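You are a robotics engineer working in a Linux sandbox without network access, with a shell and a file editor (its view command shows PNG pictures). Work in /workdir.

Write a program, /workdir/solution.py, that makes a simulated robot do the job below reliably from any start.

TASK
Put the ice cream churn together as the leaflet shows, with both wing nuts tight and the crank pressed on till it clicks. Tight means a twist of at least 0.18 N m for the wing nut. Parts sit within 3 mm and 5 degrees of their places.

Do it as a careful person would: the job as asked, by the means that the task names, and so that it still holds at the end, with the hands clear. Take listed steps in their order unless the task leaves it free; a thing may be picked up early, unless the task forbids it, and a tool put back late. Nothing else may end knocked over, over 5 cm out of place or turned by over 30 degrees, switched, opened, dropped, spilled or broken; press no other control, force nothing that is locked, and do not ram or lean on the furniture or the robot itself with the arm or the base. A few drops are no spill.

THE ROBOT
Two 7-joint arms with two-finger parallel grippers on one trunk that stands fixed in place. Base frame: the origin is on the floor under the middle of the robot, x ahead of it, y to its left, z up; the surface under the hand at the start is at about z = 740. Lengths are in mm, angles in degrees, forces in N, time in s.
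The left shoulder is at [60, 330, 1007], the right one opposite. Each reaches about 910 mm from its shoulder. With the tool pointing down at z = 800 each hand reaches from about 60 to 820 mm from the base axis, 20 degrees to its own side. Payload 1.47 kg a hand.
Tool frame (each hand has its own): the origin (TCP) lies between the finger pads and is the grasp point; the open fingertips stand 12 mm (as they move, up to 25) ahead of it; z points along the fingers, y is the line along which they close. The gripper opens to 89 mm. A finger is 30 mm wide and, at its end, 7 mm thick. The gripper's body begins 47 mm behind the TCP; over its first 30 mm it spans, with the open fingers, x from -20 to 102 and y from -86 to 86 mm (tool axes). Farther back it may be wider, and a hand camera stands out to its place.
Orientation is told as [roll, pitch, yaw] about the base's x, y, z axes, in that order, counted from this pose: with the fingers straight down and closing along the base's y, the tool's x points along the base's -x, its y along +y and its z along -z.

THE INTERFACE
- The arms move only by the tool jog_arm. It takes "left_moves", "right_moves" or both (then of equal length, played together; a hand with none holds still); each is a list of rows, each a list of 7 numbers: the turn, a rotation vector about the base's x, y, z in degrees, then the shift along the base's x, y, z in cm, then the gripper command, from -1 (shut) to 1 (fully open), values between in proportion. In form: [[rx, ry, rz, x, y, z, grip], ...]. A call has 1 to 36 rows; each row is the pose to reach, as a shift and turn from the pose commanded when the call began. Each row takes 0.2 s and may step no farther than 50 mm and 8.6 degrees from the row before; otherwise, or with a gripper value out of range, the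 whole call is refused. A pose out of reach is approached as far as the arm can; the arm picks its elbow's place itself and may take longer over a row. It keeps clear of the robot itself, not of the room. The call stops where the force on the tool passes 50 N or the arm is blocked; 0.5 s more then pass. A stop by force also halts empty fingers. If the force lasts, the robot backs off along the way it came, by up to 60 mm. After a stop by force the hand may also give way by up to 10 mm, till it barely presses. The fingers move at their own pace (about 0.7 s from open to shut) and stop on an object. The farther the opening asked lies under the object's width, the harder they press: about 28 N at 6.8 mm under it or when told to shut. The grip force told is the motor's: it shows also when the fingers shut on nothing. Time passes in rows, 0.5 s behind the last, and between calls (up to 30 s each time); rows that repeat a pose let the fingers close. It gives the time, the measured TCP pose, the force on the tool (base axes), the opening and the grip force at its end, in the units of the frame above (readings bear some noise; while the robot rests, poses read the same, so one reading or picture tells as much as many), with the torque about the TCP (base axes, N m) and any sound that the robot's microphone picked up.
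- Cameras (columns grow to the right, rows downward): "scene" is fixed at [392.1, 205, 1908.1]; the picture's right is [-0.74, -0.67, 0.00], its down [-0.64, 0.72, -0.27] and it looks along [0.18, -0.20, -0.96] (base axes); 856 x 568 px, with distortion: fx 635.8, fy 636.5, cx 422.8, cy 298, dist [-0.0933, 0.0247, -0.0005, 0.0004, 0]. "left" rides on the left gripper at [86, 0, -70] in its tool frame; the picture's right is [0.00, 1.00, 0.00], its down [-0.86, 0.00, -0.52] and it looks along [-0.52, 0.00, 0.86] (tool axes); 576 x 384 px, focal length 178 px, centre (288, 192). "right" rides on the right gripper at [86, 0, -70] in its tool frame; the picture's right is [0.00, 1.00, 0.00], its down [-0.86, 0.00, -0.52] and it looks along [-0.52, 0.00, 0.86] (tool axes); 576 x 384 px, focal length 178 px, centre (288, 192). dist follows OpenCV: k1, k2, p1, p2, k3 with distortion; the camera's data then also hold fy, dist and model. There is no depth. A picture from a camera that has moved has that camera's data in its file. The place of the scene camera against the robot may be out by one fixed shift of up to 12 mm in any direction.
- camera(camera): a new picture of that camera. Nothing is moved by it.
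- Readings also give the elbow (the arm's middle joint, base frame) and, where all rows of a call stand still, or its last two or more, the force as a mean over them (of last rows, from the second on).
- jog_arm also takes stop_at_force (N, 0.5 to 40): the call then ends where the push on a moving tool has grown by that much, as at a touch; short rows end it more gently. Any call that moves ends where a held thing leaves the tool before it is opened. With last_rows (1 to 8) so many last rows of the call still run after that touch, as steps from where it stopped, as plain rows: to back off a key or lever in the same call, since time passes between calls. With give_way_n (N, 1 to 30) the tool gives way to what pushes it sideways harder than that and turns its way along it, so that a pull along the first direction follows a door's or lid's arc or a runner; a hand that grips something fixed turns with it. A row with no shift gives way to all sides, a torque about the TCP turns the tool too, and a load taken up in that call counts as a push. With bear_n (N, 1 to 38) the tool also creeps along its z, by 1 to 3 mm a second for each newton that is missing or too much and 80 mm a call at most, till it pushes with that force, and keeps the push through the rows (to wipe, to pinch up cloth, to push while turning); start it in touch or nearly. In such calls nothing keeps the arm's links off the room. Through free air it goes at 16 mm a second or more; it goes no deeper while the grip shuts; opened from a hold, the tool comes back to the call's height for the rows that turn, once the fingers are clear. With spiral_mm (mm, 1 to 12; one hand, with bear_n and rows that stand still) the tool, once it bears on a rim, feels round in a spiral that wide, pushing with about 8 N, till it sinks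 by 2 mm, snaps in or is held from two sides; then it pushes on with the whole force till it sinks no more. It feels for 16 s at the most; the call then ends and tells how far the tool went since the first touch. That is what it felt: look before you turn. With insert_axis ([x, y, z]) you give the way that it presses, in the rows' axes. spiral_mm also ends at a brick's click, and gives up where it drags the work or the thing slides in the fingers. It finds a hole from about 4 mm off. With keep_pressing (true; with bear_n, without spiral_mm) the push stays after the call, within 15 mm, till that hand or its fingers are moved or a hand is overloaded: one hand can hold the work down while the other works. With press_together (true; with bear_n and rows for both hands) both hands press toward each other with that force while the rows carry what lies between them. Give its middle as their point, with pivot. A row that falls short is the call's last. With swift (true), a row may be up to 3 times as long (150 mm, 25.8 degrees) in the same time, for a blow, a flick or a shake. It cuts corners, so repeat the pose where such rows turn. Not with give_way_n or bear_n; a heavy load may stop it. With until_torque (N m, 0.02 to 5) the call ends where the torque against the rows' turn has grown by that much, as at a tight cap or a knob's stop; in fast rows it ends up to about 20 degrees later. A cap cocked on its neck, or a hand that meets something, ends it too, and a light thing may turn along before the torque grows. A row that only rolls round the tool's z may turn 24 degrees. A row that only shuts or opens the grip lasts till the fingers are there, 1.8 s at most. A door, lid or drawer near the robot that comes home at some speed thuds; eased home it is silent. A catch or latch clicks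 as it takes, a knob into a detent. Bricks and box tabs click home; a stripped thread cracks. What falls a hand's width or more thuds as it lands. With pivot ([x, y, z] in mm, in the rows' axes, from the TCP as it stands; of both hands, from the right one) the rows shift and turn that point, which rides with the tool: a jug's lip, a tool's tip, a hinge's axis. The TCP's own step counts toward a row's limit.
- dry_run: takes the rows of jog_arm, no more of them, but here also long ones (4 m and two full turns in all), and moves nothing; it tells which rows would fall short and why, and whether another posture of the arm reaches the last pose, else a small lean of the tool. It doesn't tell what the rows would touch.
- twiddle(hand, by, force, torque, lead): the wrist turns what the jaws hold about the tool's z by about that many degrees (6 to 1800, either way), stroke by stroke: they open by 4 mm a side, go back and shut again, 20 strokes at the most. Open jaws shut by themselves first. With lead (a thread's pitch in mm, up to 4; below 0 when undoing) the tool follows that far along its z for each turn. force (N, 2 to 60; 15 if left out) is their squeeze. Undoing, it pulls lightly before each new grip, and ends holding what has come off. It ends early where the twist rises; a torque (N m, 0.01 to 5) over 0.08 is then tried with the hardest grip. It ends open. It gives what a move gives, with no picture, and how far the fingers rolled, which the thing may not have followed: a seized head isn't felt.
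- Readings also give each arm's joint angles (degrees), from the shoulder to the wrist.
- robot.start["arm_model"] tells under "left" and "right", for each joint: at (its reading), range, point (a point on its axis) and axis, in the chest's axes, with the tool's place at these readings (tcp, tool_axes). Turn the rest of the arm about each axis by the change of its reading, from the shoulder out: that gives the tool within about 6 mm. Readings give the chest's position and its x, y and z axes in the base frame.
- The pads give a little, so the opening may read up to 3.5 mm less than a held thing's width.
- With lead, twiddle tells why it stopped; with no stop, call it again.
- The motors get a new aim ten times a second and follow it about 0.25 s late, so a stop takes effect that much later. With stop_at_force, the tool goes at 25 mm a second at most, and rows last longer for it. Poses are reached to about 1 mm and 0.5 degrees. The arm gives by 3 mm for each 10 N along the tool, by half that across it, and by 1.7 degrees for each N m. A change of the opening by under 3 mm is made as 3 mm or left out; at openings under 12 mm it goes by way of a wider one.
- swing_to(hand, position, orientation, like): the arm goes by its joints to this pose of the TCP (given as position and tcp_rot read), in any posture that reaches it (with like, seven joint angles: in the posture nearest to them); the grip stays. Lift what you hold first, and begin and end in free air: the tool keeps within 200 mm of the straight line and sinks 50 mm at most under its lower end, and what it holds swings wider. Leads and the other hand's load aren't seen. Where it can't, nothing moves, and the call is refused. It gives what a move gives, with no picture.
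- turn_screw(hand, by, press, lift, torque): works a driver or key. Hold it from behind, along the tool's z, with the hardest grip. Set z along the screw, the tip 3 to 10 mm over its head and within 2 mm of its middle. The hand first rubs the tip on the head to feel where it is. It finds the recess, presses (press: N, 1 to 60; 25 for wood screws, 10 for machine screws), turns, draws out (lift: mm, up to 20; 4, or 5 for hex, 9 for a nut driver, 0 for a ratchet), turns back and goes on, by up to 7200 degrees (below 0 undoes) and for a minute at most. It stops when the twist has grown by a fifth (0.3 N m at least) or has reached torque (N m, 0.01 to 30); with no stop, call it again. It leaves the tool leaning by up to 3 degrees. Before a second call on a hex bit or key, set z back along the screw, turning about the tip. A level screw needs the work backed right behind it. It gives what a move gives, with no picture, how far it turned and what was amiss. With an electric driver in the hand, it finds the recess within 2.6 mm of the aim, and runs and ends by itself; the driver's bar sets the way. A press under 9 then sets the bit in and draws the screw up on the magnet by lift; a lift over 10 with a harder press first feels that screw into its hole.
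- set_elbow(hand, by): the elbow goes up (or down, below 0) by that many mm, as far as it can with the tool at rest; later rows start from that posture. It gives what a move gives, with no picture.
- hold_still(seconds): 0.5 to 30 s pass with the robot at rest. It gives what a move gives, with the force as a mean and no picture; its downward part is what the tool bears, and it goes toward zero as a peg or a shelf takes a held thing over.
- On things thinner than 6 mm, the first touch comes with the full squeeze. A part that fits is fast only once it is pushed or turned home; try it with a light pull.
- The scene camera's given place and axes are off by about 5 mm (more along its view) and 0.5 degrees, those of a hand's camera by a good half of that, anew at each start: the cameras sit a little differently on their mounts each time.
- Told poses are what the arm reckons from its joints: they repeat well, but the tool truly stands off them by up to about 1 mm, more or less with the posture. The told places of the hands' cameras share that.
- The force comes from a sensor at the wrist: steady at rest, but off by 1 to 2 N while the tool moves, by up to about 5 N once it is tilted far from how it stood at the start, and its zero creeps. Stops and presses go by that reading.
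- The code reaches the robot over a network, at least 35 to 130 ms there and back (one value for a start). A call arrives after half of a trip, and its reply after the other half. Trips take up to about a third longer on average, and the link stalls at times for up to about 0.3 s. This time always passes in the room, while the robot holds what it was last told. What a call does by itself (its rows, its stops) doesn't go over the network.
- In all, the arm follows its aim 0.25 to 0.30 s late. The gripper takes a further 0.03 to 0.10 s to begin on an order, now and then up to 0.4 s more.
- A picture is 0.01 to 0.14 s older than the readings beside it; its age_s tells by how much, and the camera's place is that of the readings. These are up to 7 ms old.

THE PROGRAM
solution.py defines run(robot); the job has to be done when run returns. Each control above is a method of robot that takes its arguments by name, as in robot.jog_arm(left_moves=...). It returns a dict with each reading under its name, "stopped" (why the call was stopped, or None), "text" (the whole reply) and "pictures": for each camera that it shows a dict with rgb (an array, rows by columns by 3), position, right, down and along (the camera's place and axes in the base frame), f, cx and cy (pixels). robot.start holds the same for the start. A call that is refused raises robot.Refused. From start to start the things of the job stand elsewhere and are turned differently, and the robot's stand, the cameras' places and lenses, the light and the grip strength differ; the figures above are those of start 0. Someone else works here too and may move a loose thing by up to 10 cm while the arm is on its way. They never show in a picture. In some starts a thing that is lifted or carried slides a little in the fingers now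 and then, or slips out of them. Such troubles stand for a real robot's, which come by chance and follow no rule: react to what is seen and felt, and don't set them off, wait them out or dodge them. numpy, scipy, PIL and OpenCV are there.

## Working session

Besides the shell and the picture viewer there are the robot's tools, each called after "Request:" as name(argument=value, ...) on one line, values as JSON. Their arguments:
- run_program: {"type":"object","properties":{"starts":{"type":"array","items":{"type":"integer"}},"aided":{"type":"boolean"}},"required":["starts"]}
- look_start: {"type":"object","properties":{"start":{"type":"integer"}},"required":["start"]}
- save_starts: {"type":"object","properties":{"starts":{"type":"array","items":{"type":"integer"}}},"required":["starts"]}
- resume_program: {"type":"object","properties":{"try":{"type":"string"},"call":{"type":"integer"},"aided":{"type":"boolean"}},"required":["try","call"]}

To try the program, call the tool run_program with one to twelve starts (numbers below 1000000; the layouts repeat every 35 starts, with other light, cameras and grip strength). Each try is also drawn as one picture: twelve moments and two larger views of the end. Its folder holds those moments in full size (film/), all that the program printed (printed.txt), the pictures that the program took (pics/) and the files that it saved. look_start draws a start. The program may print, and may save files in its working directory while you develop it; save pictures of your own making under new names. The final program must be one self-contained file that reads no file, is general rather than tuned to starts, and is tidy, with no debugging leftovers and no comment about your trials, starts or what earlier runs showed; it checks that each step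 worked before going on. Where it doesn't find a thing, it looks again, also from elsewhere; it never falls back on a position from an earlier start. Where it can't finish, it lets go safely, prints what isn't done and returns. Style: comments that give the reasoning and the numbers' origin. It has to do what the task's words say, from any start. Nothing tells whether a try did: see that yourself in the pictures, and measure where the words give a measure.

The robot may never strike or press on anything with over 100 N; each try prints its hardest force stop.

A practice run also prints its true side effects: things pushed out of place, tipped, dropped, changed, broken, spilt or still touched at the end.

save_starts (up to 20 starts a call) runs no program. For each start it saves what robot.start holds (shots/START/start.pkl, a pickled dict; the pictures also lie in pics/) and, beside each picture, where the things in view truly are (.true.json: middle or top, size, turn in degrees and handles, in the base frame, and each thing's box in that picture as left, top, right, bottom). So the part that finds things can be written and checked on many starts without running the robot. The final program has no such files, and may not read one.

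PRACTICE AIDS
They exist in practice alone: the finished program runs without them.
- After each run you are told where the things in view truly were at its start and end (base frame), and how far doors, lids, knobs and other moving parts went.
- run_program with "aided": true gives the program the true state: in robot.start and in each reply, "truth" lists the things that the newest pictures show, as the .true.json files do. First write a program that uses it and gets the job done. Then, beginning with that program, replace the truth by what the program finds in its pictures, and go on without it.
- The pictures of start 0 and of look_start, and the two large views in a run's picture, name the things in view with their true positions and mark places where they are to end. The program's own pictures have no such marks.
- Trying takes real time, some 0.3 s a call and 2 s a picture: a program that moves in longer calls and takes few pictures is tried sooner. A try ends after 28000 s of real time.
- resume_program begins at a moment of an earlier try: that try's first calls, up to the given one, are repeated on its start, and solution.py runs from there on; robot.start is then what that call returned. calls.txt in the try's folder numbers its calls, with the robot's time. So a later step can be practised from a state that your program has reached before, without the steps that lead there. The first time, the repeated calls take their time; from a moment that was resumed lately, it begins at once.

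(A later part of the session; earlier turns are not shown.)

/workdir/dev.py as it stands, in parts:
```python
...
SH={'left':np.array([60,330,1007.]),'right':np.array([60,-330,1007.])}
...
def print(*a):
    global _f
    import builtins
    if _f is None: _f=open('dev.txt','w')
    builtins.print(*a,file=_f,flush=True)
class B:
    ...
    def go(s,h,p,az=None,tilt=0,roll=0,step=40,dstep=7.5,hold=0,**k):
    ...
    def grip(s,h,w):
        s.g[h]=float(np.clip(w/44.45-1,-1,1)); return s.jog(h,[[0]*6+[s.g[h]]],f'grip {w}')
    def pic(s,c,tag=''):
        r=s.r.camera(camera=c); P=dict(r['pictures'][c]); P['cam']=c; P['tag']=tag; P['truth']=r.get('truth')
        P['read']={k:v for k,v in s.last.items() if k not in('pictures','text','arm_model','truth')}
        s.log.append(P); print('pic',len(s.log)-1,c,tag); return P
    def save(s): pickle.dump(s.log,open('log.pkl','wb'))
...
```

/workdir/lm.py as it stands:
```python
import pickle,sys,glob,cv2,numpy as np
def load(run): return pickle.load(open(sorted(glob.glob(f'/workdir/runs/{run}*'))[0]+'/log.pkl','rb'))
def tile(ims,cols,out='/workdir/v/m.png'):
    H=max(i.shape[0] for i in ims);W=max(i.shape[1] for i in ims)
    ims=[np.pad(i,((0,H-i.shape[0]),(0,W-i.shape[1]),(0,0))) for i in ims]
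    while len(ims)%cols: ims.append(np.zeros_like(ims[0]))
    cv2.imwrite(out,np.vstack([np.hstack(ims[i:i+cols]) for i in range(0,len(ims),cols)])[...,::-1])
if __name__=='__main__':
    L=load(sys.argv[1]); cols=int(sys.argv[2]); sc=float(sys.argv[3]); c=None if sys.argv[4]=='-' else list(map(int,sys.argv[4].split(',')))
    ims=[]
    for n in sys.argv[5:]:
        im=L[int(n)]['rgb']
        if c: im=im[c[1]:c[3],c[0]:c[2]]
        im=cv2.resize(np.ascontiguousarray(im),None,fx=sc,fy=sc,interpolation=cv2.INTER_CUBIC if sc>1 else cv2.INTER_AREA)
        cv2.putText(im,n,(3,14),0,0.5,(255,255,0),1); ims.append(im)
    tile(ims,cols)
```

View /workdir/v/m.png

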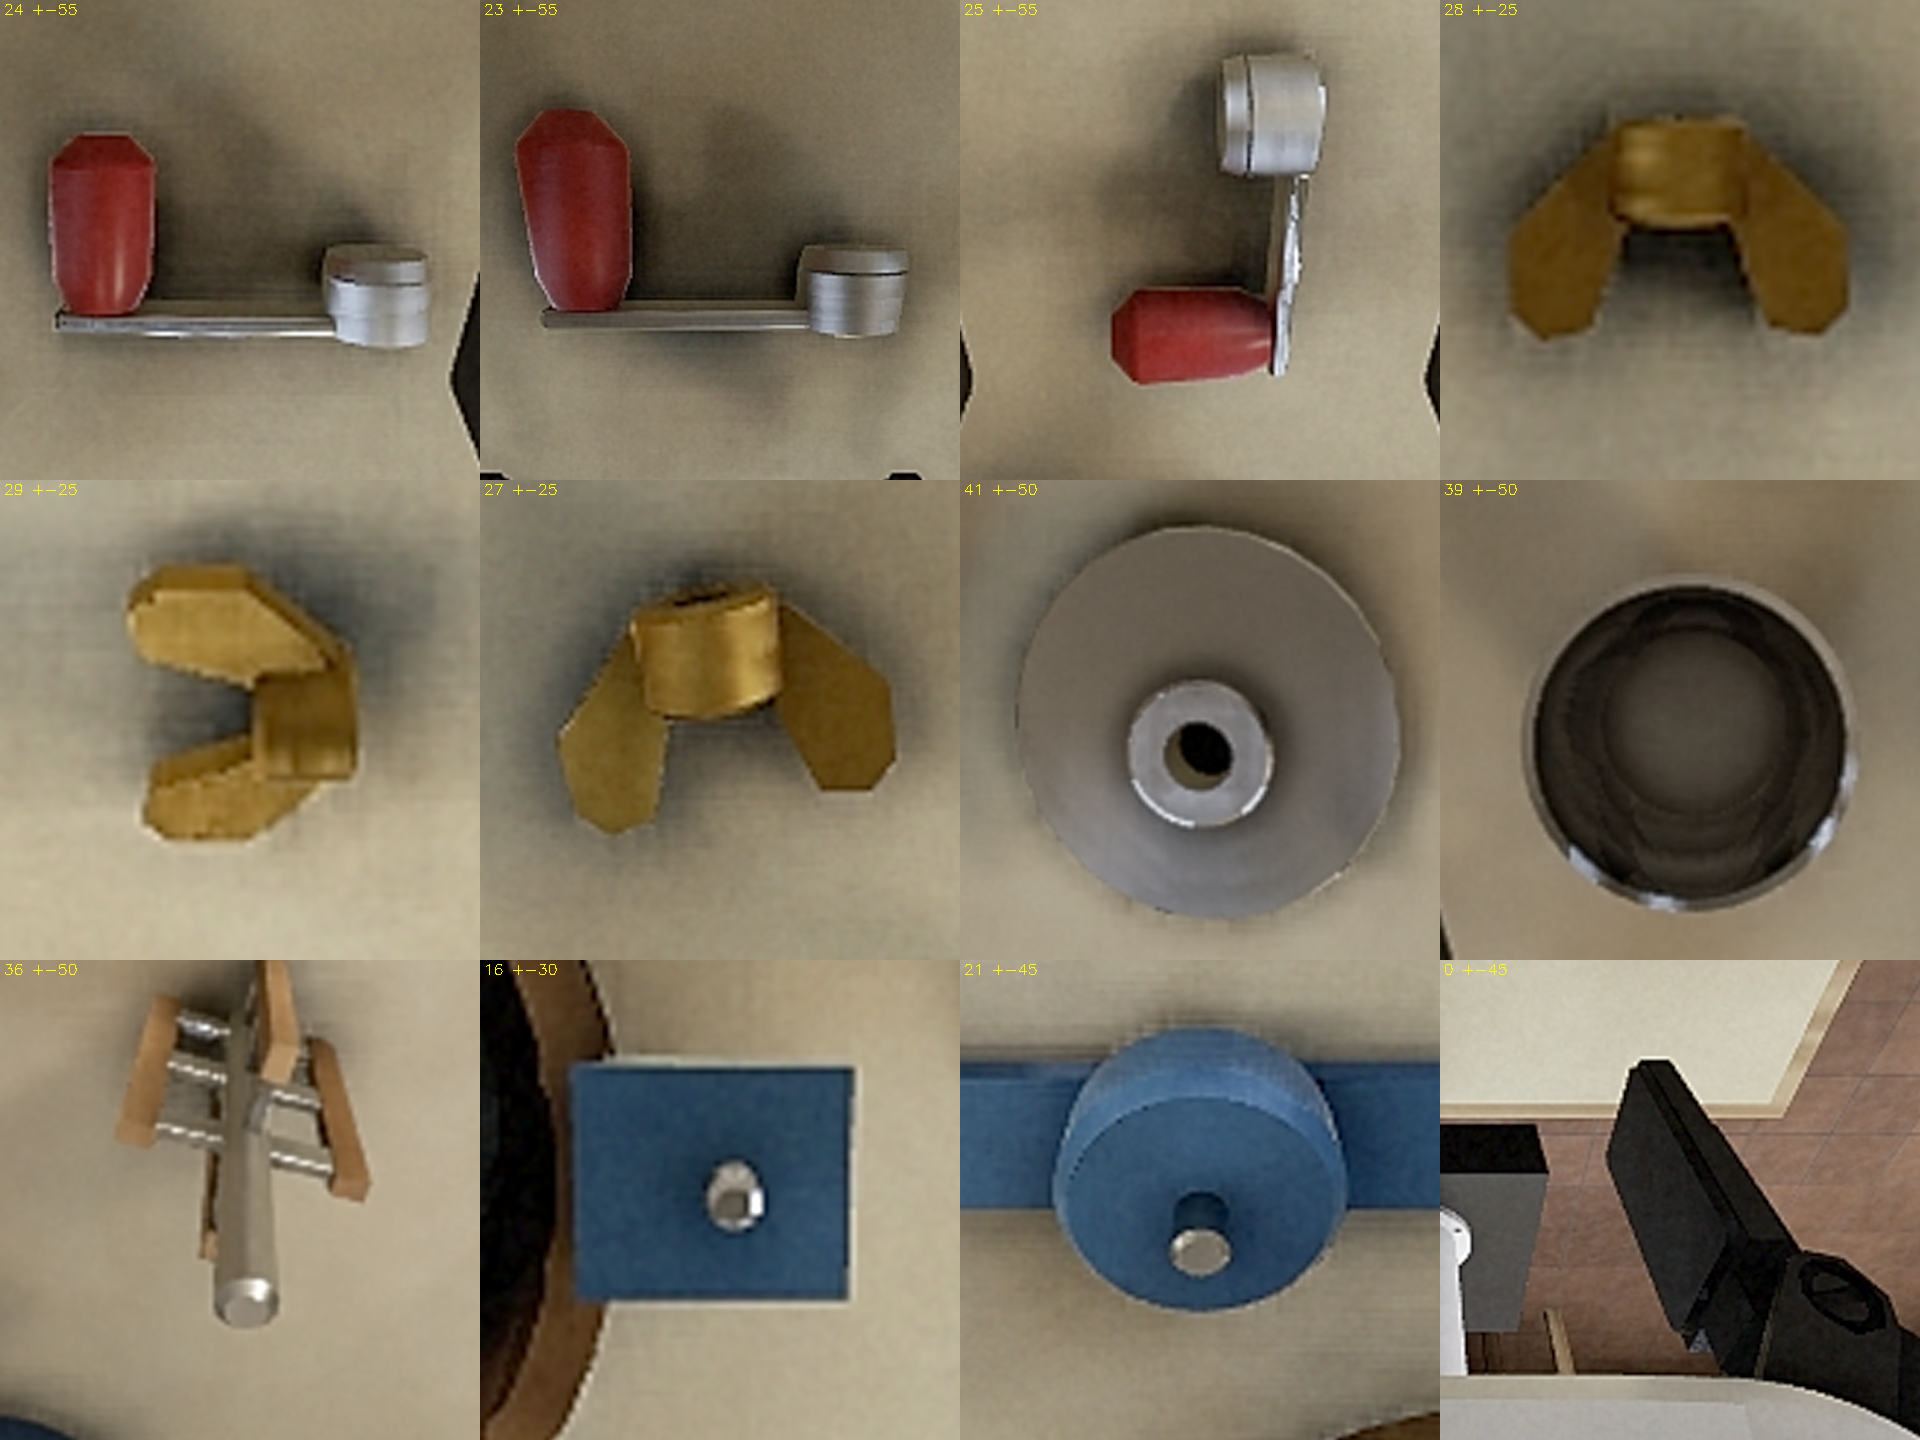

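```bash
cd /workdir; cat > geo.py <<'EOF'
# dev: bundle adjustment of shapes, poses and camera mounts on edges
import numpy as np, cv2
from scipy.spatial import ConvexHull
from scipy.spatial.transform import Rotation as Rot
from scipy.ndimage import map_coordinates
from dev import told, att
def ring(r,z,x=0,y=0,n=40):
    a=np.arange(n)*2*np.pi/n; return np.c_[x+r*np.cos(a),y+r*np.sin(a),np.full(n,z,float)]
def lathe(prof,x=0,y=0,n=40): return np.vstack([ring(r,z,x,y,n) for r,z in prof])
def box(xs,ys,zs): return np.array([[x,y,z] for x in xs for y in ys for z in zs],float)
class Shape:
    def __init__(s,solids,step=1.5,skip=None):
        I=[];s.planes=[];off=0;N=[];own=[]
        for k,P in enumerate(solids):
            H=ConvexHull(P); s.planes.append(np.unique(H.equations.round(5),axis=0))
            for f,nb in enumerate(H.neighbors):
                for m,g in enumerate(nb):
                    na,nb_=H.equations[f,:3],H.equations[g,:3]
                    if g>f and na@nb_<.9999:
                        i,j=np.delete(H.simplices[f],m); n=max(1,int(np.linalg.norm(P[i]-P[j])/step+.5))
                        for t in (np.arange(n)+.5)/n: I.append((i+off,j+off,t,n)); N.append((na,nb_)); own.append(k)
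            off+=len(P)
        I=np.array(I); s.i=I[:,0].astype(int); s.j=I[:,1].astype(int); s.t=I[:,2:3]; s.N=np.array(N); s.own=np.array(own)
        V=np.vstack(solids); s.X=s.pts(V); s.T=(V[s.j]-V[s.i])/I[:,3:]; s.sharp=(s.N[:,0]*s.N[:,1]).sum(1)<.8
    def pts(s,V,k=slice(None)): return V[s.i[k]]*(1-s.t[k])+V[s.j[k]]*s.t[k]
    def hides(s,X,eye):
        hid=np.zeros(len(X),bool)
        for pl in s.planes:
            d0=X@pl[:,:3].T+pl[:,3]+.03; d1=pl[:,:3]@eye+pl[:,3]+.03
            with np.errstate(all='ignore'): t=d0/(d0-d1)
            lo=np.where(d0>d1,t,-1e9).max(1); hi=np.where(d0<d1,t,1e9).min(1)
            hid|=(np.maximum(lo,0)<np.minimum(hi,1))
        return hid
    def visible(s,eye,sil=False):
        f=np.einsum('nkd,nd->nk',s.N,eye-s.X)>0
        k=np.nonzero((f[:,0]!=f[:,1])|(f.all(1)&s.sharp&(not sil)))[0]
        return k[~s.hides(s.X[k],eye)]
CR=np.array([[0,1,0],[-.856,0,-.517],[-.517,0,.856]]); CR=CR/np.linalg.norm(CR,axis=1)[:,None]; CP=np.array([86.4,0,-70.])
def camera(P,mount,dp=np.zeros(6)):
    h=P['cam']; p=np.array(P['read'][h+'_position'])+dp[:3]
    R=np.array([P['right'],P['down'],P['along']]).T@CR
    R=Rot.from_rotvec(dp[3:],degrees=True).as_matrix()@R
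    return p+R@(CP+mount[:3]),(R@Rot.from_rotvec(mount[3:],degrees=True).as_matrix()@CR.T).T,p,R
def proj(c,C,X,f=178.4):
    q=(X-c)@C.T; return q[:,:2]/q[:,2:]*f+[287.5,191.5]
def measure(img,u,n,reach):
    s=np.arange(-reach-1,reach+1.01,.25); t=np.c_[-n[:,1],n[:,0]]
    prof=0
    for o in(-.7,0,.7):
        q=(u+o*t)[:,None]+s[None,:,None]*n[:,None]
        prof=prof+cv2.remap(img,q[...,0].astype('f4'),q[...,1].astype('f4'),cv2.INTER_CUBIC,borderMode=cv2.BORDER_REPLICATE)/3
    g=np.linalg.norm(prof[:,4:]-prof[:,:-4],axis=2); s=s[2:-2]
    pk=(g[:,1:-1]>g[:,:-2])&(g[:,1:-1]>=g[:,2:])
    sc=pk*g[:,1:-1]*np.exp(-.5*(s[1:-1]/(.6*reach))**2); k=sc.argmax(1)+1; r=np.arange(len(u))
    a,b,c=g[r,k-1],g[r,k],g[r,k+1]
    return s[k]+.25*np.clip(.5*(a-c)/np.minimum(a-2*b+c,-1e-6),-1,1),b*pk[r,k-1]
EOF
cat > ba.py <<'EOF'
from geo import *
from lm import load,tile
import sys,json,os
np.set_printoptions(precision=2,suppress=True,linewidth=200)
S0=dict(ez=132,ew=15,ei=77,eo=112,sy=98,sr=3,sz=151.4, bw=15,bl=112,bt=6,hr=27,hz=24,hr2=25,hz2=26,br=3.8,by=98,shr=5,shz=42,
 cr=36,ci=33,cz=105, lr=41,lz=8,lkr=13,lkz=25,lhr=6, dr=5,dz=138,di=24,do=31,dw=2,db=88,
 nr=7,nz=10,nw=2,n1=12.5,n2=19.5,n3=14,n4=9,n5=17,n6=22, kx=63,kr=12,k0=8,k1=16,k2=38,k3=44,k4=7,ur=11,uz=20,at=4,aw=8,al=73,
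 fy=44.6,fx=15,fz=12,ft=7,fb=-22,fc=1.)
def shapes(s):
    g=lambda k:s[k]
    M={}
    M['pail']=[box([-s['ew'],s['ew']],[q*s['ei'],q*s['eo']],[s['ez']-6,s['ez']]) for q in(-1,1)]+[lathe([(s['sr'],s['ez']),(s['sr'],s['sz']-1),(s['sr']-1,s['sz'])],0,q*s['sy'],16) for q in(-1,1)]
    M['bridge']=[box([-s['bl'],s['bl']],[-s['bw'],s['bw']],[0,s['bt']]),lathe([(s['hr'],0),(s['hr'],s['hz']),(s['hr2'],s['hz2'])]),lathe([(s['shr'],s['hz2']),(s['shr'],s['shz']-1),(s['shr']-1,s['shz'])],n=20)]+[lathe([(s['br'],s['bt']),(s['br'],s['bt']+.02)],q*s['by'],0,16) for q in(-1,1)]
    M['can']=[lathe([(s['cr'],0),(s['cr'],s['cz'])]),lathe([(s['ci'],s['cz']),(s['ci'],s['cz']+.02)])]
    M['lid']=[lathe([(s['lr'],0),(s['lr'],s['lz'])]),lathe([(s['lkr'],s['lz']),(s['lkr'],s['lkz'])]),lathe([(s['lhr'],s['lkz']),(s['lhr'],s['lkz']+.02)],n=20)]
    b=box([s['di'],s['do']],[-s['dw'],s['dw']],[0,s['db']])
    M['dasher']=[lathe([(s['dr'],s['db']),(s['dr'],s['dz']-1.5),(s['dr']-1.5,s['dz'])],n=20)]+[b@Rot.from_euler('z',a,degrees=True).as_matrix() for a in(0,90,180,270)]
    w=np.array([[x,y,z] for x,z in[(6,.5),(s['n5'],s['n1']),(s['n5'],s['n2']),(s['n3'],s['n6']),(s['n4'],s['n6']-1),(5.5,s['nz'])] for y in(-s['nw'],s['nw'])])
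    M['nut']=[lathe([(s['nr'],0),(s['nr'],s['nz'])],n=24),w,w*[-1,1,1]]
    M['crank']=[lathe([(s['ur'],0),(s['ur'],s['uz'])],n=24),box([0,s['al']],[-s['aw'],s['aw']],[0,s['at']]),lathe([(s['k0'],s['at']),(s['kr']-.7,s['k1']),(s['kr'],s['k2']),(s['k4'],s['k3'])],s['kx'],0,24)]
    M['fing']=[box([-s['fx'],s['fx']],[q*s['fy'],q*(s['fy']+s['ft'])],[s['fb'],s['fz']]) for q in(-1,1)]
    return M
def pose(name,q):
    R=Rot.from_euler('z',q[2],degrees=True).as_matrix(); p=np.array([q[0],q[1],740.])
    if name=='nut': R=R@Rot.from_euler('x',90+q[3],degrees=True).as_matrix(); p=p+[0,0,7]-R@[0,0,11]
    if name=='crank': R=R@Rot.from_euler('x',90+q[3],degrees=True).as_matrix(); p=p+[0,0,12]-R@[32,0,22]
    return R,p
if __name__=='__main__':
  L=load('005')
  poses=dict(pail=[655,0,0,0],bridge=[478,-16,69,0],can=[753,233,0,0],lid=[579,209,0,0],dasher=[591,313,73,0],nut=[680,-325,-80,0],crank=[689,-212,106,0])
  obs={'pail':[8,9,10,11,12,13,14,15,16,35,40],'bridge':[17,18,19,20,21,22,40,41,35],'can':[38,39,35,10,37],'lid':[41,40,35,36,37,10,9],'dasher':[35,36,37,40,41,38],'nut':[23,24,26,27,28,29,30],'crank':[23,24,25,26,27,29],'fing':[0,9,17,27,28,31,35,36,41]}
  keys=list(S0); pics=sorted({i for v in obs.values() for i in v}); names=list(poses)
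  x0=np.r_[[S0[k] for k in keys],np.zeros(12),np.ravel([poses[n] for n in names]),np.zeros(6*len(pics))]
  sig=np.r_[np.full(len(keys),3.),[4,4,4,.5,.5,.5]*2,[.05,.05,.05,1]+[.4,.4,.5,3]*6,[.4,.4,.3,.05,.05,.05]*len(pics)]
  for k in['bl','eo','cz','lkz','dz','shz','cr','lr','hr']: sig[keys.index(k)]=.3
  nk=len(keys); x=x0.copy()
  def unpack(x):
    return dict(zip(keys,x[:nk])),{'right':x[nk:nk+6],'left':x[nk+6:nk+12]},dict(zip(names,x[nk+12:nk+40].reshape(-1,4))),dict(zip(pics,x[nk+40:].reshape(-1,6)))
  imgs={i:cv2.GaussianBlur(L[i]['rgb'].astype('f4'),(0,0),.5) for i in pics}
  for reach in[8,8,6,5,4,3,3,2,2,2]:
    s,mo,po,dp=unpack(x); M=shapes(s); SH={n:Shape(M[n]) for n in M}; C=[]
    big=Shape([box([-17,17],[q*42,q*90],[-60,14]) for q in(-1,1)]+[box([-30,30],[-90,90],[-100,-45])],50)
    for n,ii in obs.items():
      for i in ii:
        c,Cm,tp,tR=camera(L[i],mo[L[i]['cam']],dp[i]); R,p=(tR,tp) if n=='fing' else pose(n,po[n]); sh=SH[n]
        k=sh.visible(R.T@(c-p),n=='fing'); X=sh.X[k]@R.T+p; u=proj(c,Cm,X); t=proj(c,Cm,X+sh.T[k]@R.T)-u
        ok=(u>4).all(1)&(u<[571,379]).all(1)&((X-c)@Cm[2]>20)
        if n=='fing': ok&=(sh.X[k,2]>-12)&((sh.X[k,2]>0)|(abs(sh.X[k,1])<48))
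        else: ok&=~big.hides((X-tp)@tR,tR.T@(c-tp))
        if n=='pail': ok&=(sh.X[k,2]>s['ez']-.1)
        if n in('can','lid','bridge'): ok&=sh.X[k,2]>.5
        k,u,t=k[ok],u[ok],t[ok]
        if len(k)<3: continue
        ln=np.linalg.norm(t,axis=1); nn=np.c_[t[:,1],-t[:,0]]/ln[:,None]
        d,g=measure(imgs[i],u,nn,reach); w=np.sqrt(np.minimum(ln,3)/3)*np.clip((g-6)/25,0,1)
        C.append((n,i,k,u+d[:,None]*nn,nn,w,u))
    def res(x):
      s,mo,po,dp=unpack(x); V={n:np.vstack(v) for n,v in shapes(s).items()}; cams={i:camera(L[i],mo[L[i]['cam']],dp[i]) for i in pics}; out=[]
      PO={n:pose(n,po[n]) for n in names}
      for n,i,k,m,nn,w,_ in C:
        c,Cm,tp,tR=cams[i]; R,p=(tR,tp) if n=='fing' else PO[n]
        out.append(((proj(c,Cm,SH[n].pts(V[n],k)@R.T+p)-m)*nn).sum(1))
      return np.concatenate(out)
    W=np.concatenate([c[5] for c in C]); r=res(x); J=np.array([(res(x+1e-3*e)-r)/1e-3 for e in np.eye(len(x))]).T; dx=0*x
    for it in range(5):
      rr=r+J@dx; w=W**2/(1+(rr/(.2*reach))**2)/1.0
      dx=-np.linalg.solve(J.T@(J*w[:,None])+np.diag(sig**-2),J.T@(w*r)+(x-x0)/sig**2)
    x=x+dx; s,mo,po,dp=unpack(x); print(reach,np.median(abs(r[W>.3])).round(2),mo['right'],mo['left'])
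  print({k:round(float(v),1) for k,v in s.items()}); print(po); print(np.std(list(dp.values()),0))
  ims=[]
  for n,i in[('pail',16),('pail',9),('bridge',19),('bridge',21),('can',38),('lid',41),('dasher',36),('dasher',40),('nut',28),('nut',29),('crank',24),('fing',28)]:
    c=[c for c in C if c[0]==n and c[1]==i][0]; u=c[6]
    if n in('pail','fing'): u=u[u[:,0]>(u[:,0].mean() if np.ptp(u[:,0])>120 else 0)]
    m=(u.max(0)+u.min(0))/2; k=400/(np.ptp(u,axis=0).max()+12)
    im=cv2.warpAffine(L[i]['rgb'],np.array([[k,0,200-k*m[0]],[0,k,200-k*m[1]]]),(400,400),flags=cv2.INTER_CUBIC)
    for q in (u-m)*k+200: cv2.circle(im,(int(q[0]+.5),int(q[1]+.5)),1,(0,255,0),-1)
    ims.append(im)
  tile(ims,4)
EOF
time python3 ba.py
```

```text
8 1.88 [-2.12 -0.39 -0.91  0.11  0.35 -0.04] [ 3.31 -0.89  0.12 -0.11  0.34  0.16]
8 0.57 [-2.65 -0.39 -0.61  0.1   0.43 -0.02] [ 3.75 -0.92  1.4  -0.12  0.25  0.19]
6 0.44 [-2.58 -0.37 -0.45  0.1   0.39 -0.01] [ 3.85 -0.82  1.65 -0.05  0.19  0.19]
5 0.33 [-2.5  -0.35 -0.46  0.1   0.37 -0.  ] [ 4.01 -0.63  1.64  0.03  0.15  0.23]
4 0.29 [-2.38 -0.32 -0.53  0.11  0.36  0.01] [ 4.36 -0.43  1.6   0.1   0.08  0.3 ]
3 0.25 [-2.37 -0.31 -0.57  0.11  0.37  0.01] [ 4.46 -0.39  1.6   0.13  0.04  0.29]
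3 0.24 [-2.35 -0.3  -0.6   0.12  0.37  0.01] [ 4.5  -0.4   1.61  0.13  0.03  0.29]
2 0.22 [-2.39 -0.32 -0.74  0.11  0.39  0.01] [ 4.46 -0.4   1.5   0.15  0.02  0.27]
2 0.21 [-2.36 -0.35 -0.94  0.09  0.39  0.  ] [ 4.48 -0.39  1.33  0.15  0.02  0.27]
2 0.21 [-2.35 -0.38 -1.1   0.08  0.38  0.  ] [ 4.5  -0.38  1.2   0.15  0.02  0.27]
{'ez': 136.7, 'ew': 14.9, 'ei': 76.9, 'eo': 111.9, 'sy': 97.1, 'sr': 3.0, 'sz': 151.1, 'bw': 15.8, 'bl': 112.0, 'bt': 7.8, 'hr': 27.0, 'hz': 25.7, 'hr2': 24.0, 'hz2': 29.9, 'br': 3.8, 'by': 97.1, 'shr': 5.0, 'shz': 41.9, 'cr': 33.6, 'ci': 33.4, 'cz': 104.7, 'lr': 40.7, 'lz': 10.5, 'lkr': 13.7, 'lkz': 24.9, 'lhr': 6.5, 'dr': 7.9, 'dz': 138.0, 'di': 26.5, 'do': 26.6, 'dw': 0.0, 'db': 87.8, 'nr': 6.5, 'nz': 10.2, 'nw': 2.0, 'n1': 11.1, 'n2': 19.3, 'n3': 14.0, 'n4': 8.7, 'n5': 17.0, 'n6': 22.3, 'kx': 61.7, 'kr': 11.9, 'k0': 7.5, 'k1': 12.8, 'k2': 36.7, 'k3': 43.4, 'k4': 5.5, 'ur': 11.7, 'uz': 17.3, 'at': 0.7, 'aw': 7.1, 'al': 73.8, 'fy': 44.6, 'fx': 14.8, 'fz': 10.4, 'ft': 7.5, 'fb': -22.0, 'fc': 1.0}
{'pail': array([654.94,  -0.03,  -0.03,   0.  ]), 'bridge': array([477.46, -16.66,  69.09,   0.  ]), 'can': array([752.92, 232.57,  -0.01,   0.  ]), 'lid': array([578.31, 209.31,   0.  ,   0.  ]), 'dasher': array([594.75, 314.36,  71.92,   0.  ]), 'nut': array([ 679.46, -324.93,  -79.78,    0.53]), 'crank': array([ 688.86, -210.62,  105.73,   -0.04])}
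[0.38 0.27 0.12 0.01 0.01 0.02]
real	0m24.224s
user	0m24.380s
sys	0m0.963s
```

View /workdir/v/m.png

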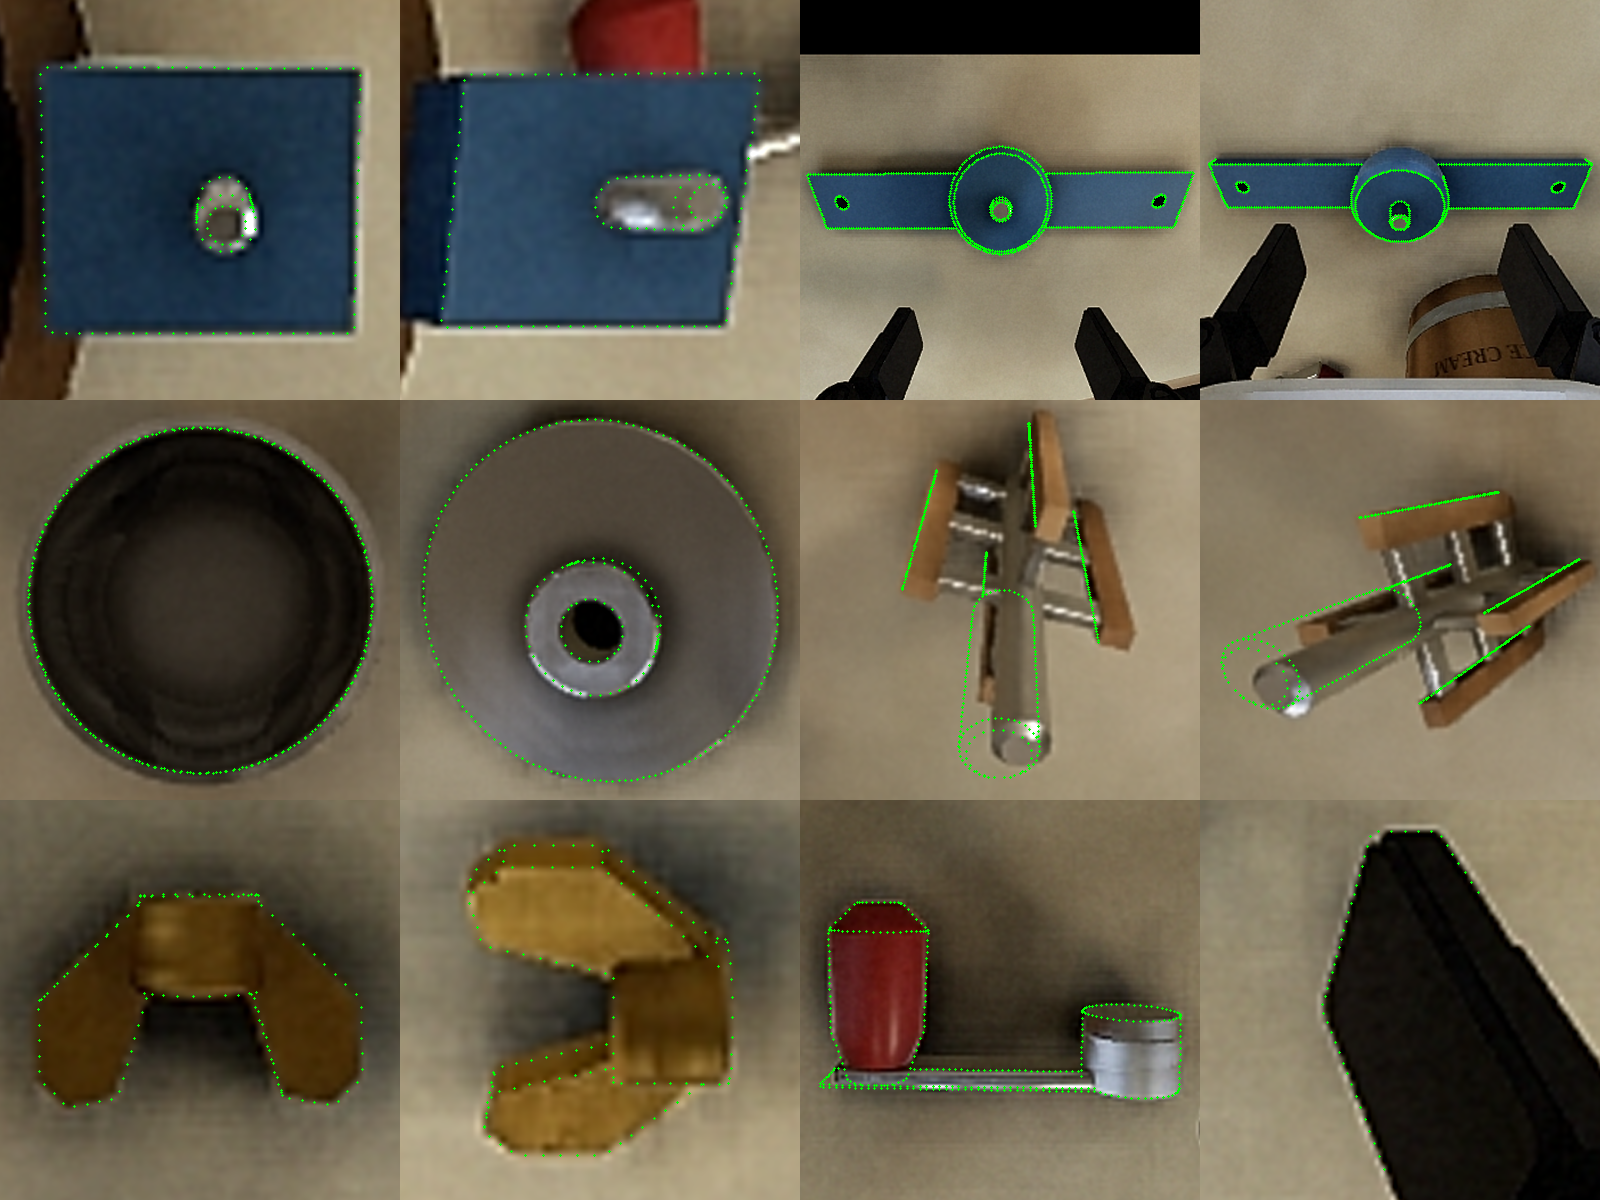

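```bash
cd /workdir; python3 - <<'EOF'
s=open('ba.py').read()
s=s.replace("keys=list(S0);","S0.update(ez=136.7,sy=97,by=97,bw=16,bt=8,hz=26,hr2=24,hz2=30,ci=33.4,lz=10.5,lkr=13.7,lhr=6.5,dr=6,dw=2.5,kx=62,ur=11.7,uz=18,at=4,aw=7,fz=11,n1=11,nr=6.7)\n  keys=list(S0);")
s=s.replace("nk=len(keys); x=x0.copy()","sig[keys.index('cr')]=.01; sig[keys.index('at')]=.1\n  for k in['dr','dw','di','do']: sig[keys.index(k)]=.5\n  nk=len(keys); x=x0.copy(); x[nk:nk+12]=[-2.35,-.38,-1.1,.08,.38,0,4.5,-.38,1.2,.15,.02,.27]")
s=s.replace("[8,8,6,5,4,3,3,2,2,2]","[3,3,3,2,2,2,2,2,1.5,1.5,1.5,1.5,1.5,1.5]")
s=s.replace("ims=[]\n  for n,i in[('pail',16),('pail',9),('bridge',19),('bridge',21),('can',38),('lid',41),('dasher',36),('dasher',40),('nut',28),('nut',29),('crank',24),('fing',28)]","ims=[]\n  for n,i in[('can',38),('lid',35),('dasher',36),('dasher',40),('dasher',35),('crank',25),('crank',24),('fing',41)]")
s=s.replace("if n=='pail': ok&=","if n=='can': ok&=sh.own[k]==1\n        if n=='pail': ok&=")
open('ba.py','w').write(s)
EOF
python3 ba.py | tail -7
```

```text
1.5 0.17 [-2.37 -0.31 -1.22  0.09  0.42  0.04] [4.65 0.04 1.06 0.17 0.07 0.49]
1.5 0.17 [-2.37 -0.31 -1.22  0.09  0.42  0.04] [4.65 0.04 1.05 0.17 0.07 0.49]
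1.5 0.17 [-2.37 -0.32 -1.24  0.09  0.42  0.04] [4.65 0.04 1.04 0.17 0.07 0.49]
1.5 0.17 [-2.37 -0.32 -1.26  0.09  0.42  0.03] [4.66 0.04 1.03 0.17 0.07 0.49]
{'ez': 136.8, 'ew': 14.9, 'ei': 76.9, 'eo': 112.0, 'sy': 97.1, 'sr': 3.0, 'sz': 151.3, 'bw': 15.8, 'bl': 112.0, 'bt': 7.8, 'hr': 27.0, 'hz': 25.8, 'hr2': 24.0, 'hz2': 30.0, 'br': 3.8, 'by': 97.1, 'shr': 5.0, 'shz': 42.0, 'cr': 36.0, 'ci': 33.4, 'cz': 105.0, 'lr': 40.8, 'lz': 11.1, 'lkr': 13.7, 'lkz': 25.0, 'lhr': 6.6, 'dr': 6.0, 'dz': 137.8, 'di': 22.0, 'do': 31.0, 'dw': 3.0, 'db': 88.0, 'nr': 6.8, 'nz': 10.3, 'nw': 2.0, 'n1': 11.1, 'n2': 19.3, 'n3': 14.1, 'n4': 8.7, 'n5': 17.0, 'n6': 22.3, 'kx': 62.6, 'kr': 12.0, 'k0': 8.4, 'k1': 12.2, 'k2': 36.5, 'k3': 43.2, 'k4': 5.6, 'ur': 12.6, 'uz': 17.2, 'at': 4.1, 'aw': 7.3, 'al': 71.3, 'fy': 44.7, 'fx': 14.8, 'fz': 10.4, 'ft': 7.6, 'fb': -22.0, 'fc': 1.0}
{'pail': array([654.95,  -0.03,  -0.04,   0.  ]), 'bridge': array([477.39, -16.58,  69.04,   0.  ]), 'can': array([753.2 , 232.76,  -0.01,   0.  ]), 'lid': array([578.87, 209.09,   0.  ,   0.  ]), 'dasher': array([591.06, 313.07,  72.66,   0.  ]), 'nut': array([ 679.48, -324.94,  -79.77,    0.43]), 'crank': array([ 689.17, -211.28,  105.79,   -0.57])}
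[0.26 0.25 0.1  0.01 0.01 0.01]
```

View /workdir/v/m.png

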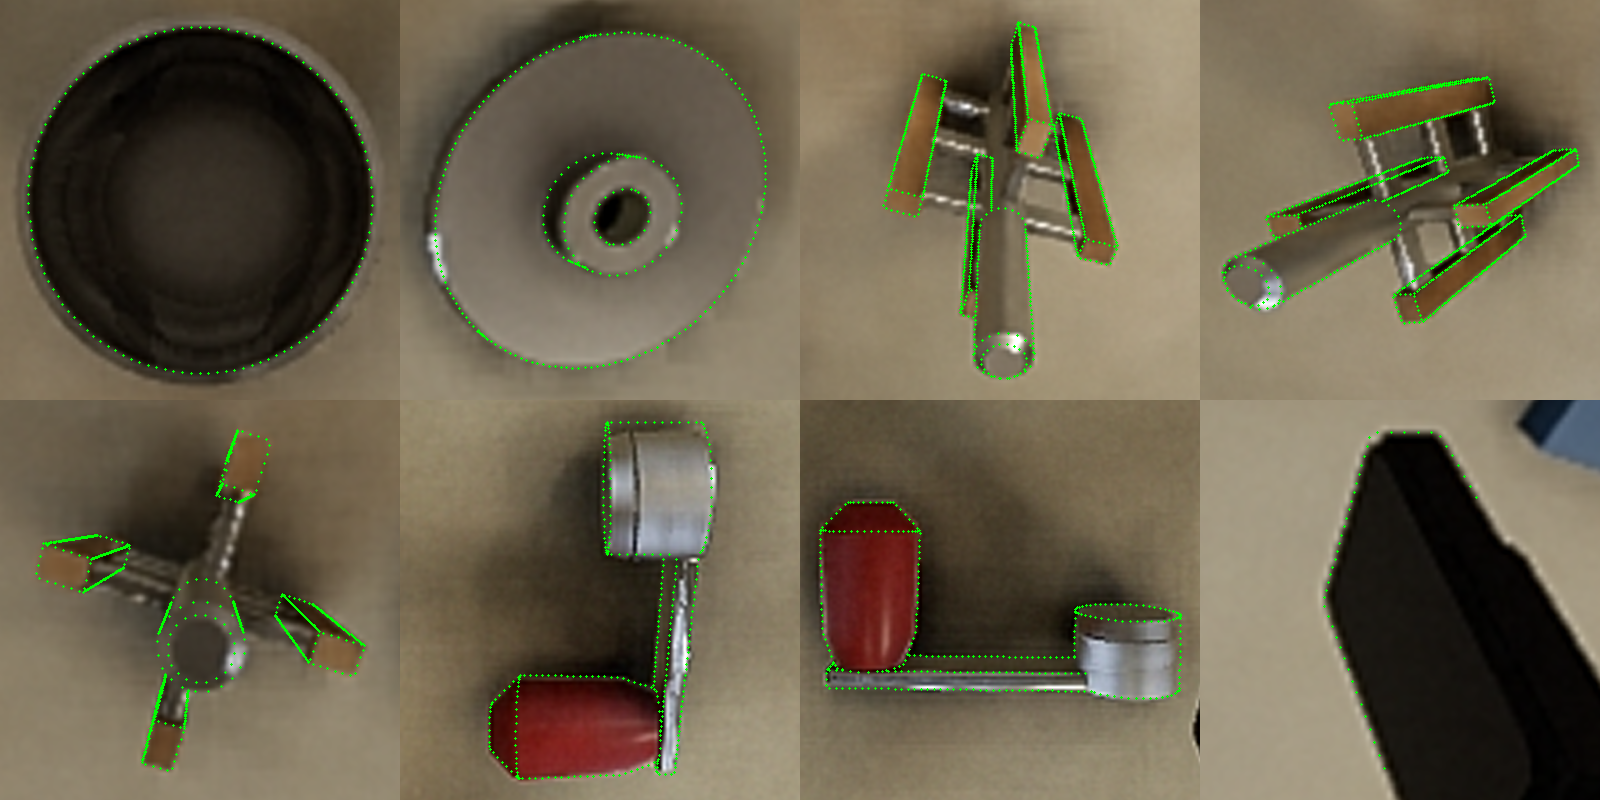

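```bash
cd /workdir
cat > solution.py <<'EOF'
import sys; sys.path.insert(0,'/workdir')
from dev import *
def run(robot):
    b=B(robot); h='left'; PX,PY=655,0
    def fine(h,p,*a):
        b.go(h,p,*a,hold=1)
        for _ in range(4):
            if np.linalg.norm(b.pose(h)[0]-p)<.7: break
            b.go(h,p,*a)
    b.go(h,[600,300,1000],-10,20)
    b.go(h,[753,233,900],-10,20); fine(h,[753,233,838],-10,20); b.pic(h,'can pre'); b.grip(h,0); b.pic(h,'can held')
    b.go(h,[753,233,1000],-10,20); fine(h,[PX,PY,990],-20,20); b.pic(h,'can over')
    fine(h,[PX,PY,875],-20,20); b.pic(h,'can in')
    b.go(h,[PX,PY,835],-20,20,stop_at_force=8); b.pic(h,'can seated')
    b.grip(h,89); b.go(h,[PX,PY,930],-20,20); b.pic(h,'can done')
    b.go(h,[591,313,930],-10,20); fine(h,[591,313,866],-10,20); b.pic(h,'dasher pre'); b.grip(h,0); b.pic(h,'dasher held')
    b.go(h,[591,313,1030],-10,20); fine(h,[PX,PY,1030],-20,20); fine(h,[PX,PY,995],-20,20); b.pic(h,'dasher over')
    b.go(h,[PX,PY,860],-20,20,stop_at_force=5); b.pic(h,'dasher in')
    b.grip(h,50); b.go(h,[PX,PY,940],-20,20); b.pic(h,'dasher done')
    b.go(h,[579,209,940],-10,20); fine(h,[579,209,779],-10,20); b.pic(h,'lid pre'); b.grip(h,0); b.pic(h,'lid held')
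    b.go(h,[579,209,950],-10,20); fine(h,[PX,PY,950],-20,20);  fine(h,[PX,PY,936],-20,20); b.pic(h,'lid over')
    b.go(h,[PX,PY,870],-20,20,stop_at_force=6); b.pic(h,'lid on')
    b.grip(h,50); b.go(h,[PX,PY,950],-20,20); b.pic(h,'lid done')
    b.go(h,[450,400,1000],0,0)
    h='right'
    b.go(h,[478,-16,950],-21,15); fine(h,[478,-16,772],-21,15); b.pic(h,'bridge pre'); b.grip(h,0); b.pic(h,'bridge held')
    b.go(h,[478,-16,950],-21,15); fine(h,[PX,PY,950],0,15); fine(h,[PX,PY,928],0,15); b.pic(h,'bridge over')
    b.go(h,[PX,PY,900],0,15,stop_at_force=8); b.pic(h,'bridge on')
    b.grip(h,89); b.go(h,[PX-30,PY,950],0,15); b.pic(h,'bridge done')
    b.go(h,[500,-330,1000],0,0); b.pic('scene')
    b.save()
EOF
```

```text
(no output)
```

Request:
run_program(starts=[0], aided=true)

```text
start 0: the program ran to its end; ended at 91 s after 69 calls; force stops 0; side effects: none; picture: runs/007_start0/film.png
truly, at the start (base frame, mm): cream can middle [753.0, 233.0, 792.0], turned -37.0 degrees; dasher middle [591.0, 313.0, 809.0], turned 73.0 degrees; can lid middle [579.0, 209.0, 752.0], turned 76.0 degrees; gear bridge middle [478.0, -16.0, 761.0], turned 69.0 degrees; wing nut middle [680.0, -325.0, 747.0], turned -80.0 degrees; wing nut middle [826.0, -259.0, 747.0], turned 85.0 degrees; crank middle [689.0, -212.0, 752.0], turned 106.0 degrees; wafer tin middle [715.0, 560.0, 800.0], turned -62.0 degrees; toffee tin middle [715.0, -560.0, 790.0], turned -118.0 degrees; ice cream pail middle [655.0, 0.0, 816.0], turned -90.0 degrees; sprinkle crock middle [935.0, -345.0, 800.0], turned -107.0 degrees; cone tin middle [925.0, -520.0, 830.0], turned -116.0 degrees
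truly, at the end (base frame, mm): cream can middle [656.0, 0.0, 804.0], turned -47.0 degrees; dasher middle [722.0, 298.0, 764.0], turned 67.0 degrees; can lid middle [656.0, -1.0, 861.0], turned 66.0 degrees; gear bridge middle [656.0, 0.0, 898.0], turned 90.0 degrees; wing nut middle [680.0, -325.0, 747.0], turned -80.0 degrees; wing nut middle [826.0, -259.0, 747.0], turned 85.0 degrees; crank middle [689.0, -212.0, 752.0], turned 106.0 degrees; wafer tin middle [715.0, 560.0, 800.0], turned -62.0 degrees; toffee tin middle [715.0, -560.0, 790.0], turned -118.0 degrees; ice cream pail middle [655.0, 0.0, 816.0], turned -90.0 degrees
```

```bash
cd /workdir; grep -B1 '^pic' runs/007_start0/dev.txt | grep -v '^--' | sed 's/|J.*|  *$//; s/|a [^|]*|/|/; s/|M [^|]*|/|/' | paste - - | cut -c1-260; python3 lm.py 007 4 1.3 100,40,476,340 1 2 4 5 7 8 9 10 12 13 14 15 17 18 19 20
```

```text
10 l go 753.0 233.0 838.0|p 752.7 233.1 837.7|F -0.4 0.2 0.2|o 88.9 0	pic 0 left can pre
12 l grip 0|p 752.2 232.9 837.9|F 0.1 0.6 0.4|o 71.6 28	pic 1 left can held
16 l go 655.0 0.0 990.0|p 655.3 -0.2 990.5|F -0.1 0.1 -1.5|o 71.6 28	pic 2 left can over
18 l go 655.0 0.0 875.0|p 654.8 0.5 874.7|F -0.1 0.0 -1.3|o 71.6 28	pic 3 left can in
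20 l go 655.0 0.0 835.0|p 655.7 -0.3 849.7|F -0.3 0.2 -0.1|o 71.6 28|J 25 36 5 94 -12 31 18| stopped in row 1 (left hand): the force on the tool changed by as much as was asked; the commanded pose now lies on the row's line, as far along as the tool got {'stop
22 l go 655.0 0.0 930.0|p 655.0 -0.2 929.6|F 0.4 0.2 0.3|o 88.9 0	pic 5 left can done
26 l go 591.0 313.0 866.0|p 591.2 312.7 865.9|F -0.1 0.1 0.1|o 88.9 0	pic 6 left dasher pre
28 l grip 0|p 591.1 312.6 866.4|F -0.1 0.1 0.0|o 11.9 28	pic 7 left dasher held
35 l go 655.0 0.0 995.0|p 655.4 0.3 994.6|F -0.1 0.0 0.2|o 0.0 22	pic 8 left dasher over
41 l go 655.0 0.0 860.0|p 655.5 -0.1 860.2|F 0.0 0.2 0.3|o 0.0 23	pic 9 left dasher in
44 l go 655.0 0.0 940.0|p 655.0 -0.0 939.9|F -0.2 0.2 0.1|o 50.0 0	pic 10 left dasher done
49 l go 579.0 209.0 779.0|p 579.2 209.4 779.3|F 0.0 0.1 0.1|o 50.0 0	pic 11 left lid pre
51 l grip 0|p 579.1 209.5 779.4|F 0.1 -0.1 0.6|o 28.1 28	pic 12 left lid held
56 l go 655.0 0.0 936.0|p 655.1 0.6 936.1|F -0.1 0.0 -0.4|o 28.1 27	pic 13 left lid over
59 l go 655.0 0.0 870.0|p 655.9 -0.5 888.0|F 0.0 0.2 0.7|o 28.1 28|J 21 33 10 92 -14 36 19| stopped in row 2 (left hand): the force on the tool changed by as much as was asked; the commanded pose now lies on the row's line, as far along as the tool got {'stopp
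61 l go 655.0 0.0 950.0|p 654.5 0.0 950.7|F 0.2 0.0 0.2|o 50.0 0	pic 15 left lid done
75 r go 478.0 -16.0 772.0|p 477.7 -15.9 772.0|F 0.2 0.1 0.5|o 88.9 0	pic 16 right bridge pre
77 r grip 0|p 478.3 -15.7 772.6|F -1.2 0.8 4.2|o 54.0 27	pic 17 right bridge held
84 r go 655.0 0.0 928.0|p 654.8 -0.0 927.6|F 0.2 -0.2 -4.1|o 54.0 28	pic 18 right bridge over
86 r go 655.0 0.0 900.0|p 655.4 0.1 909.4|F -0.1 -0.1 -2.2|o 54.0 28|J 60 42 -41 82 23 52 18| stopped in row 1 (right hand): the force on the tool changed by as much as was asked; the commanded pose now lies on the row's line, as far along as the tool got {'st
88 r go 625.0 0.0 950.0|p 624.4 -0.5 949.1|F 0.6 0.1 0.1|o 88.9 0	pic 20 right bridge done
91 r go 500.0 -330.0 1000.0|p 500.8 -328.6 1001.0|F 0.0 -0.1 0.4|o 88.9 0	pic 21 scene 
```

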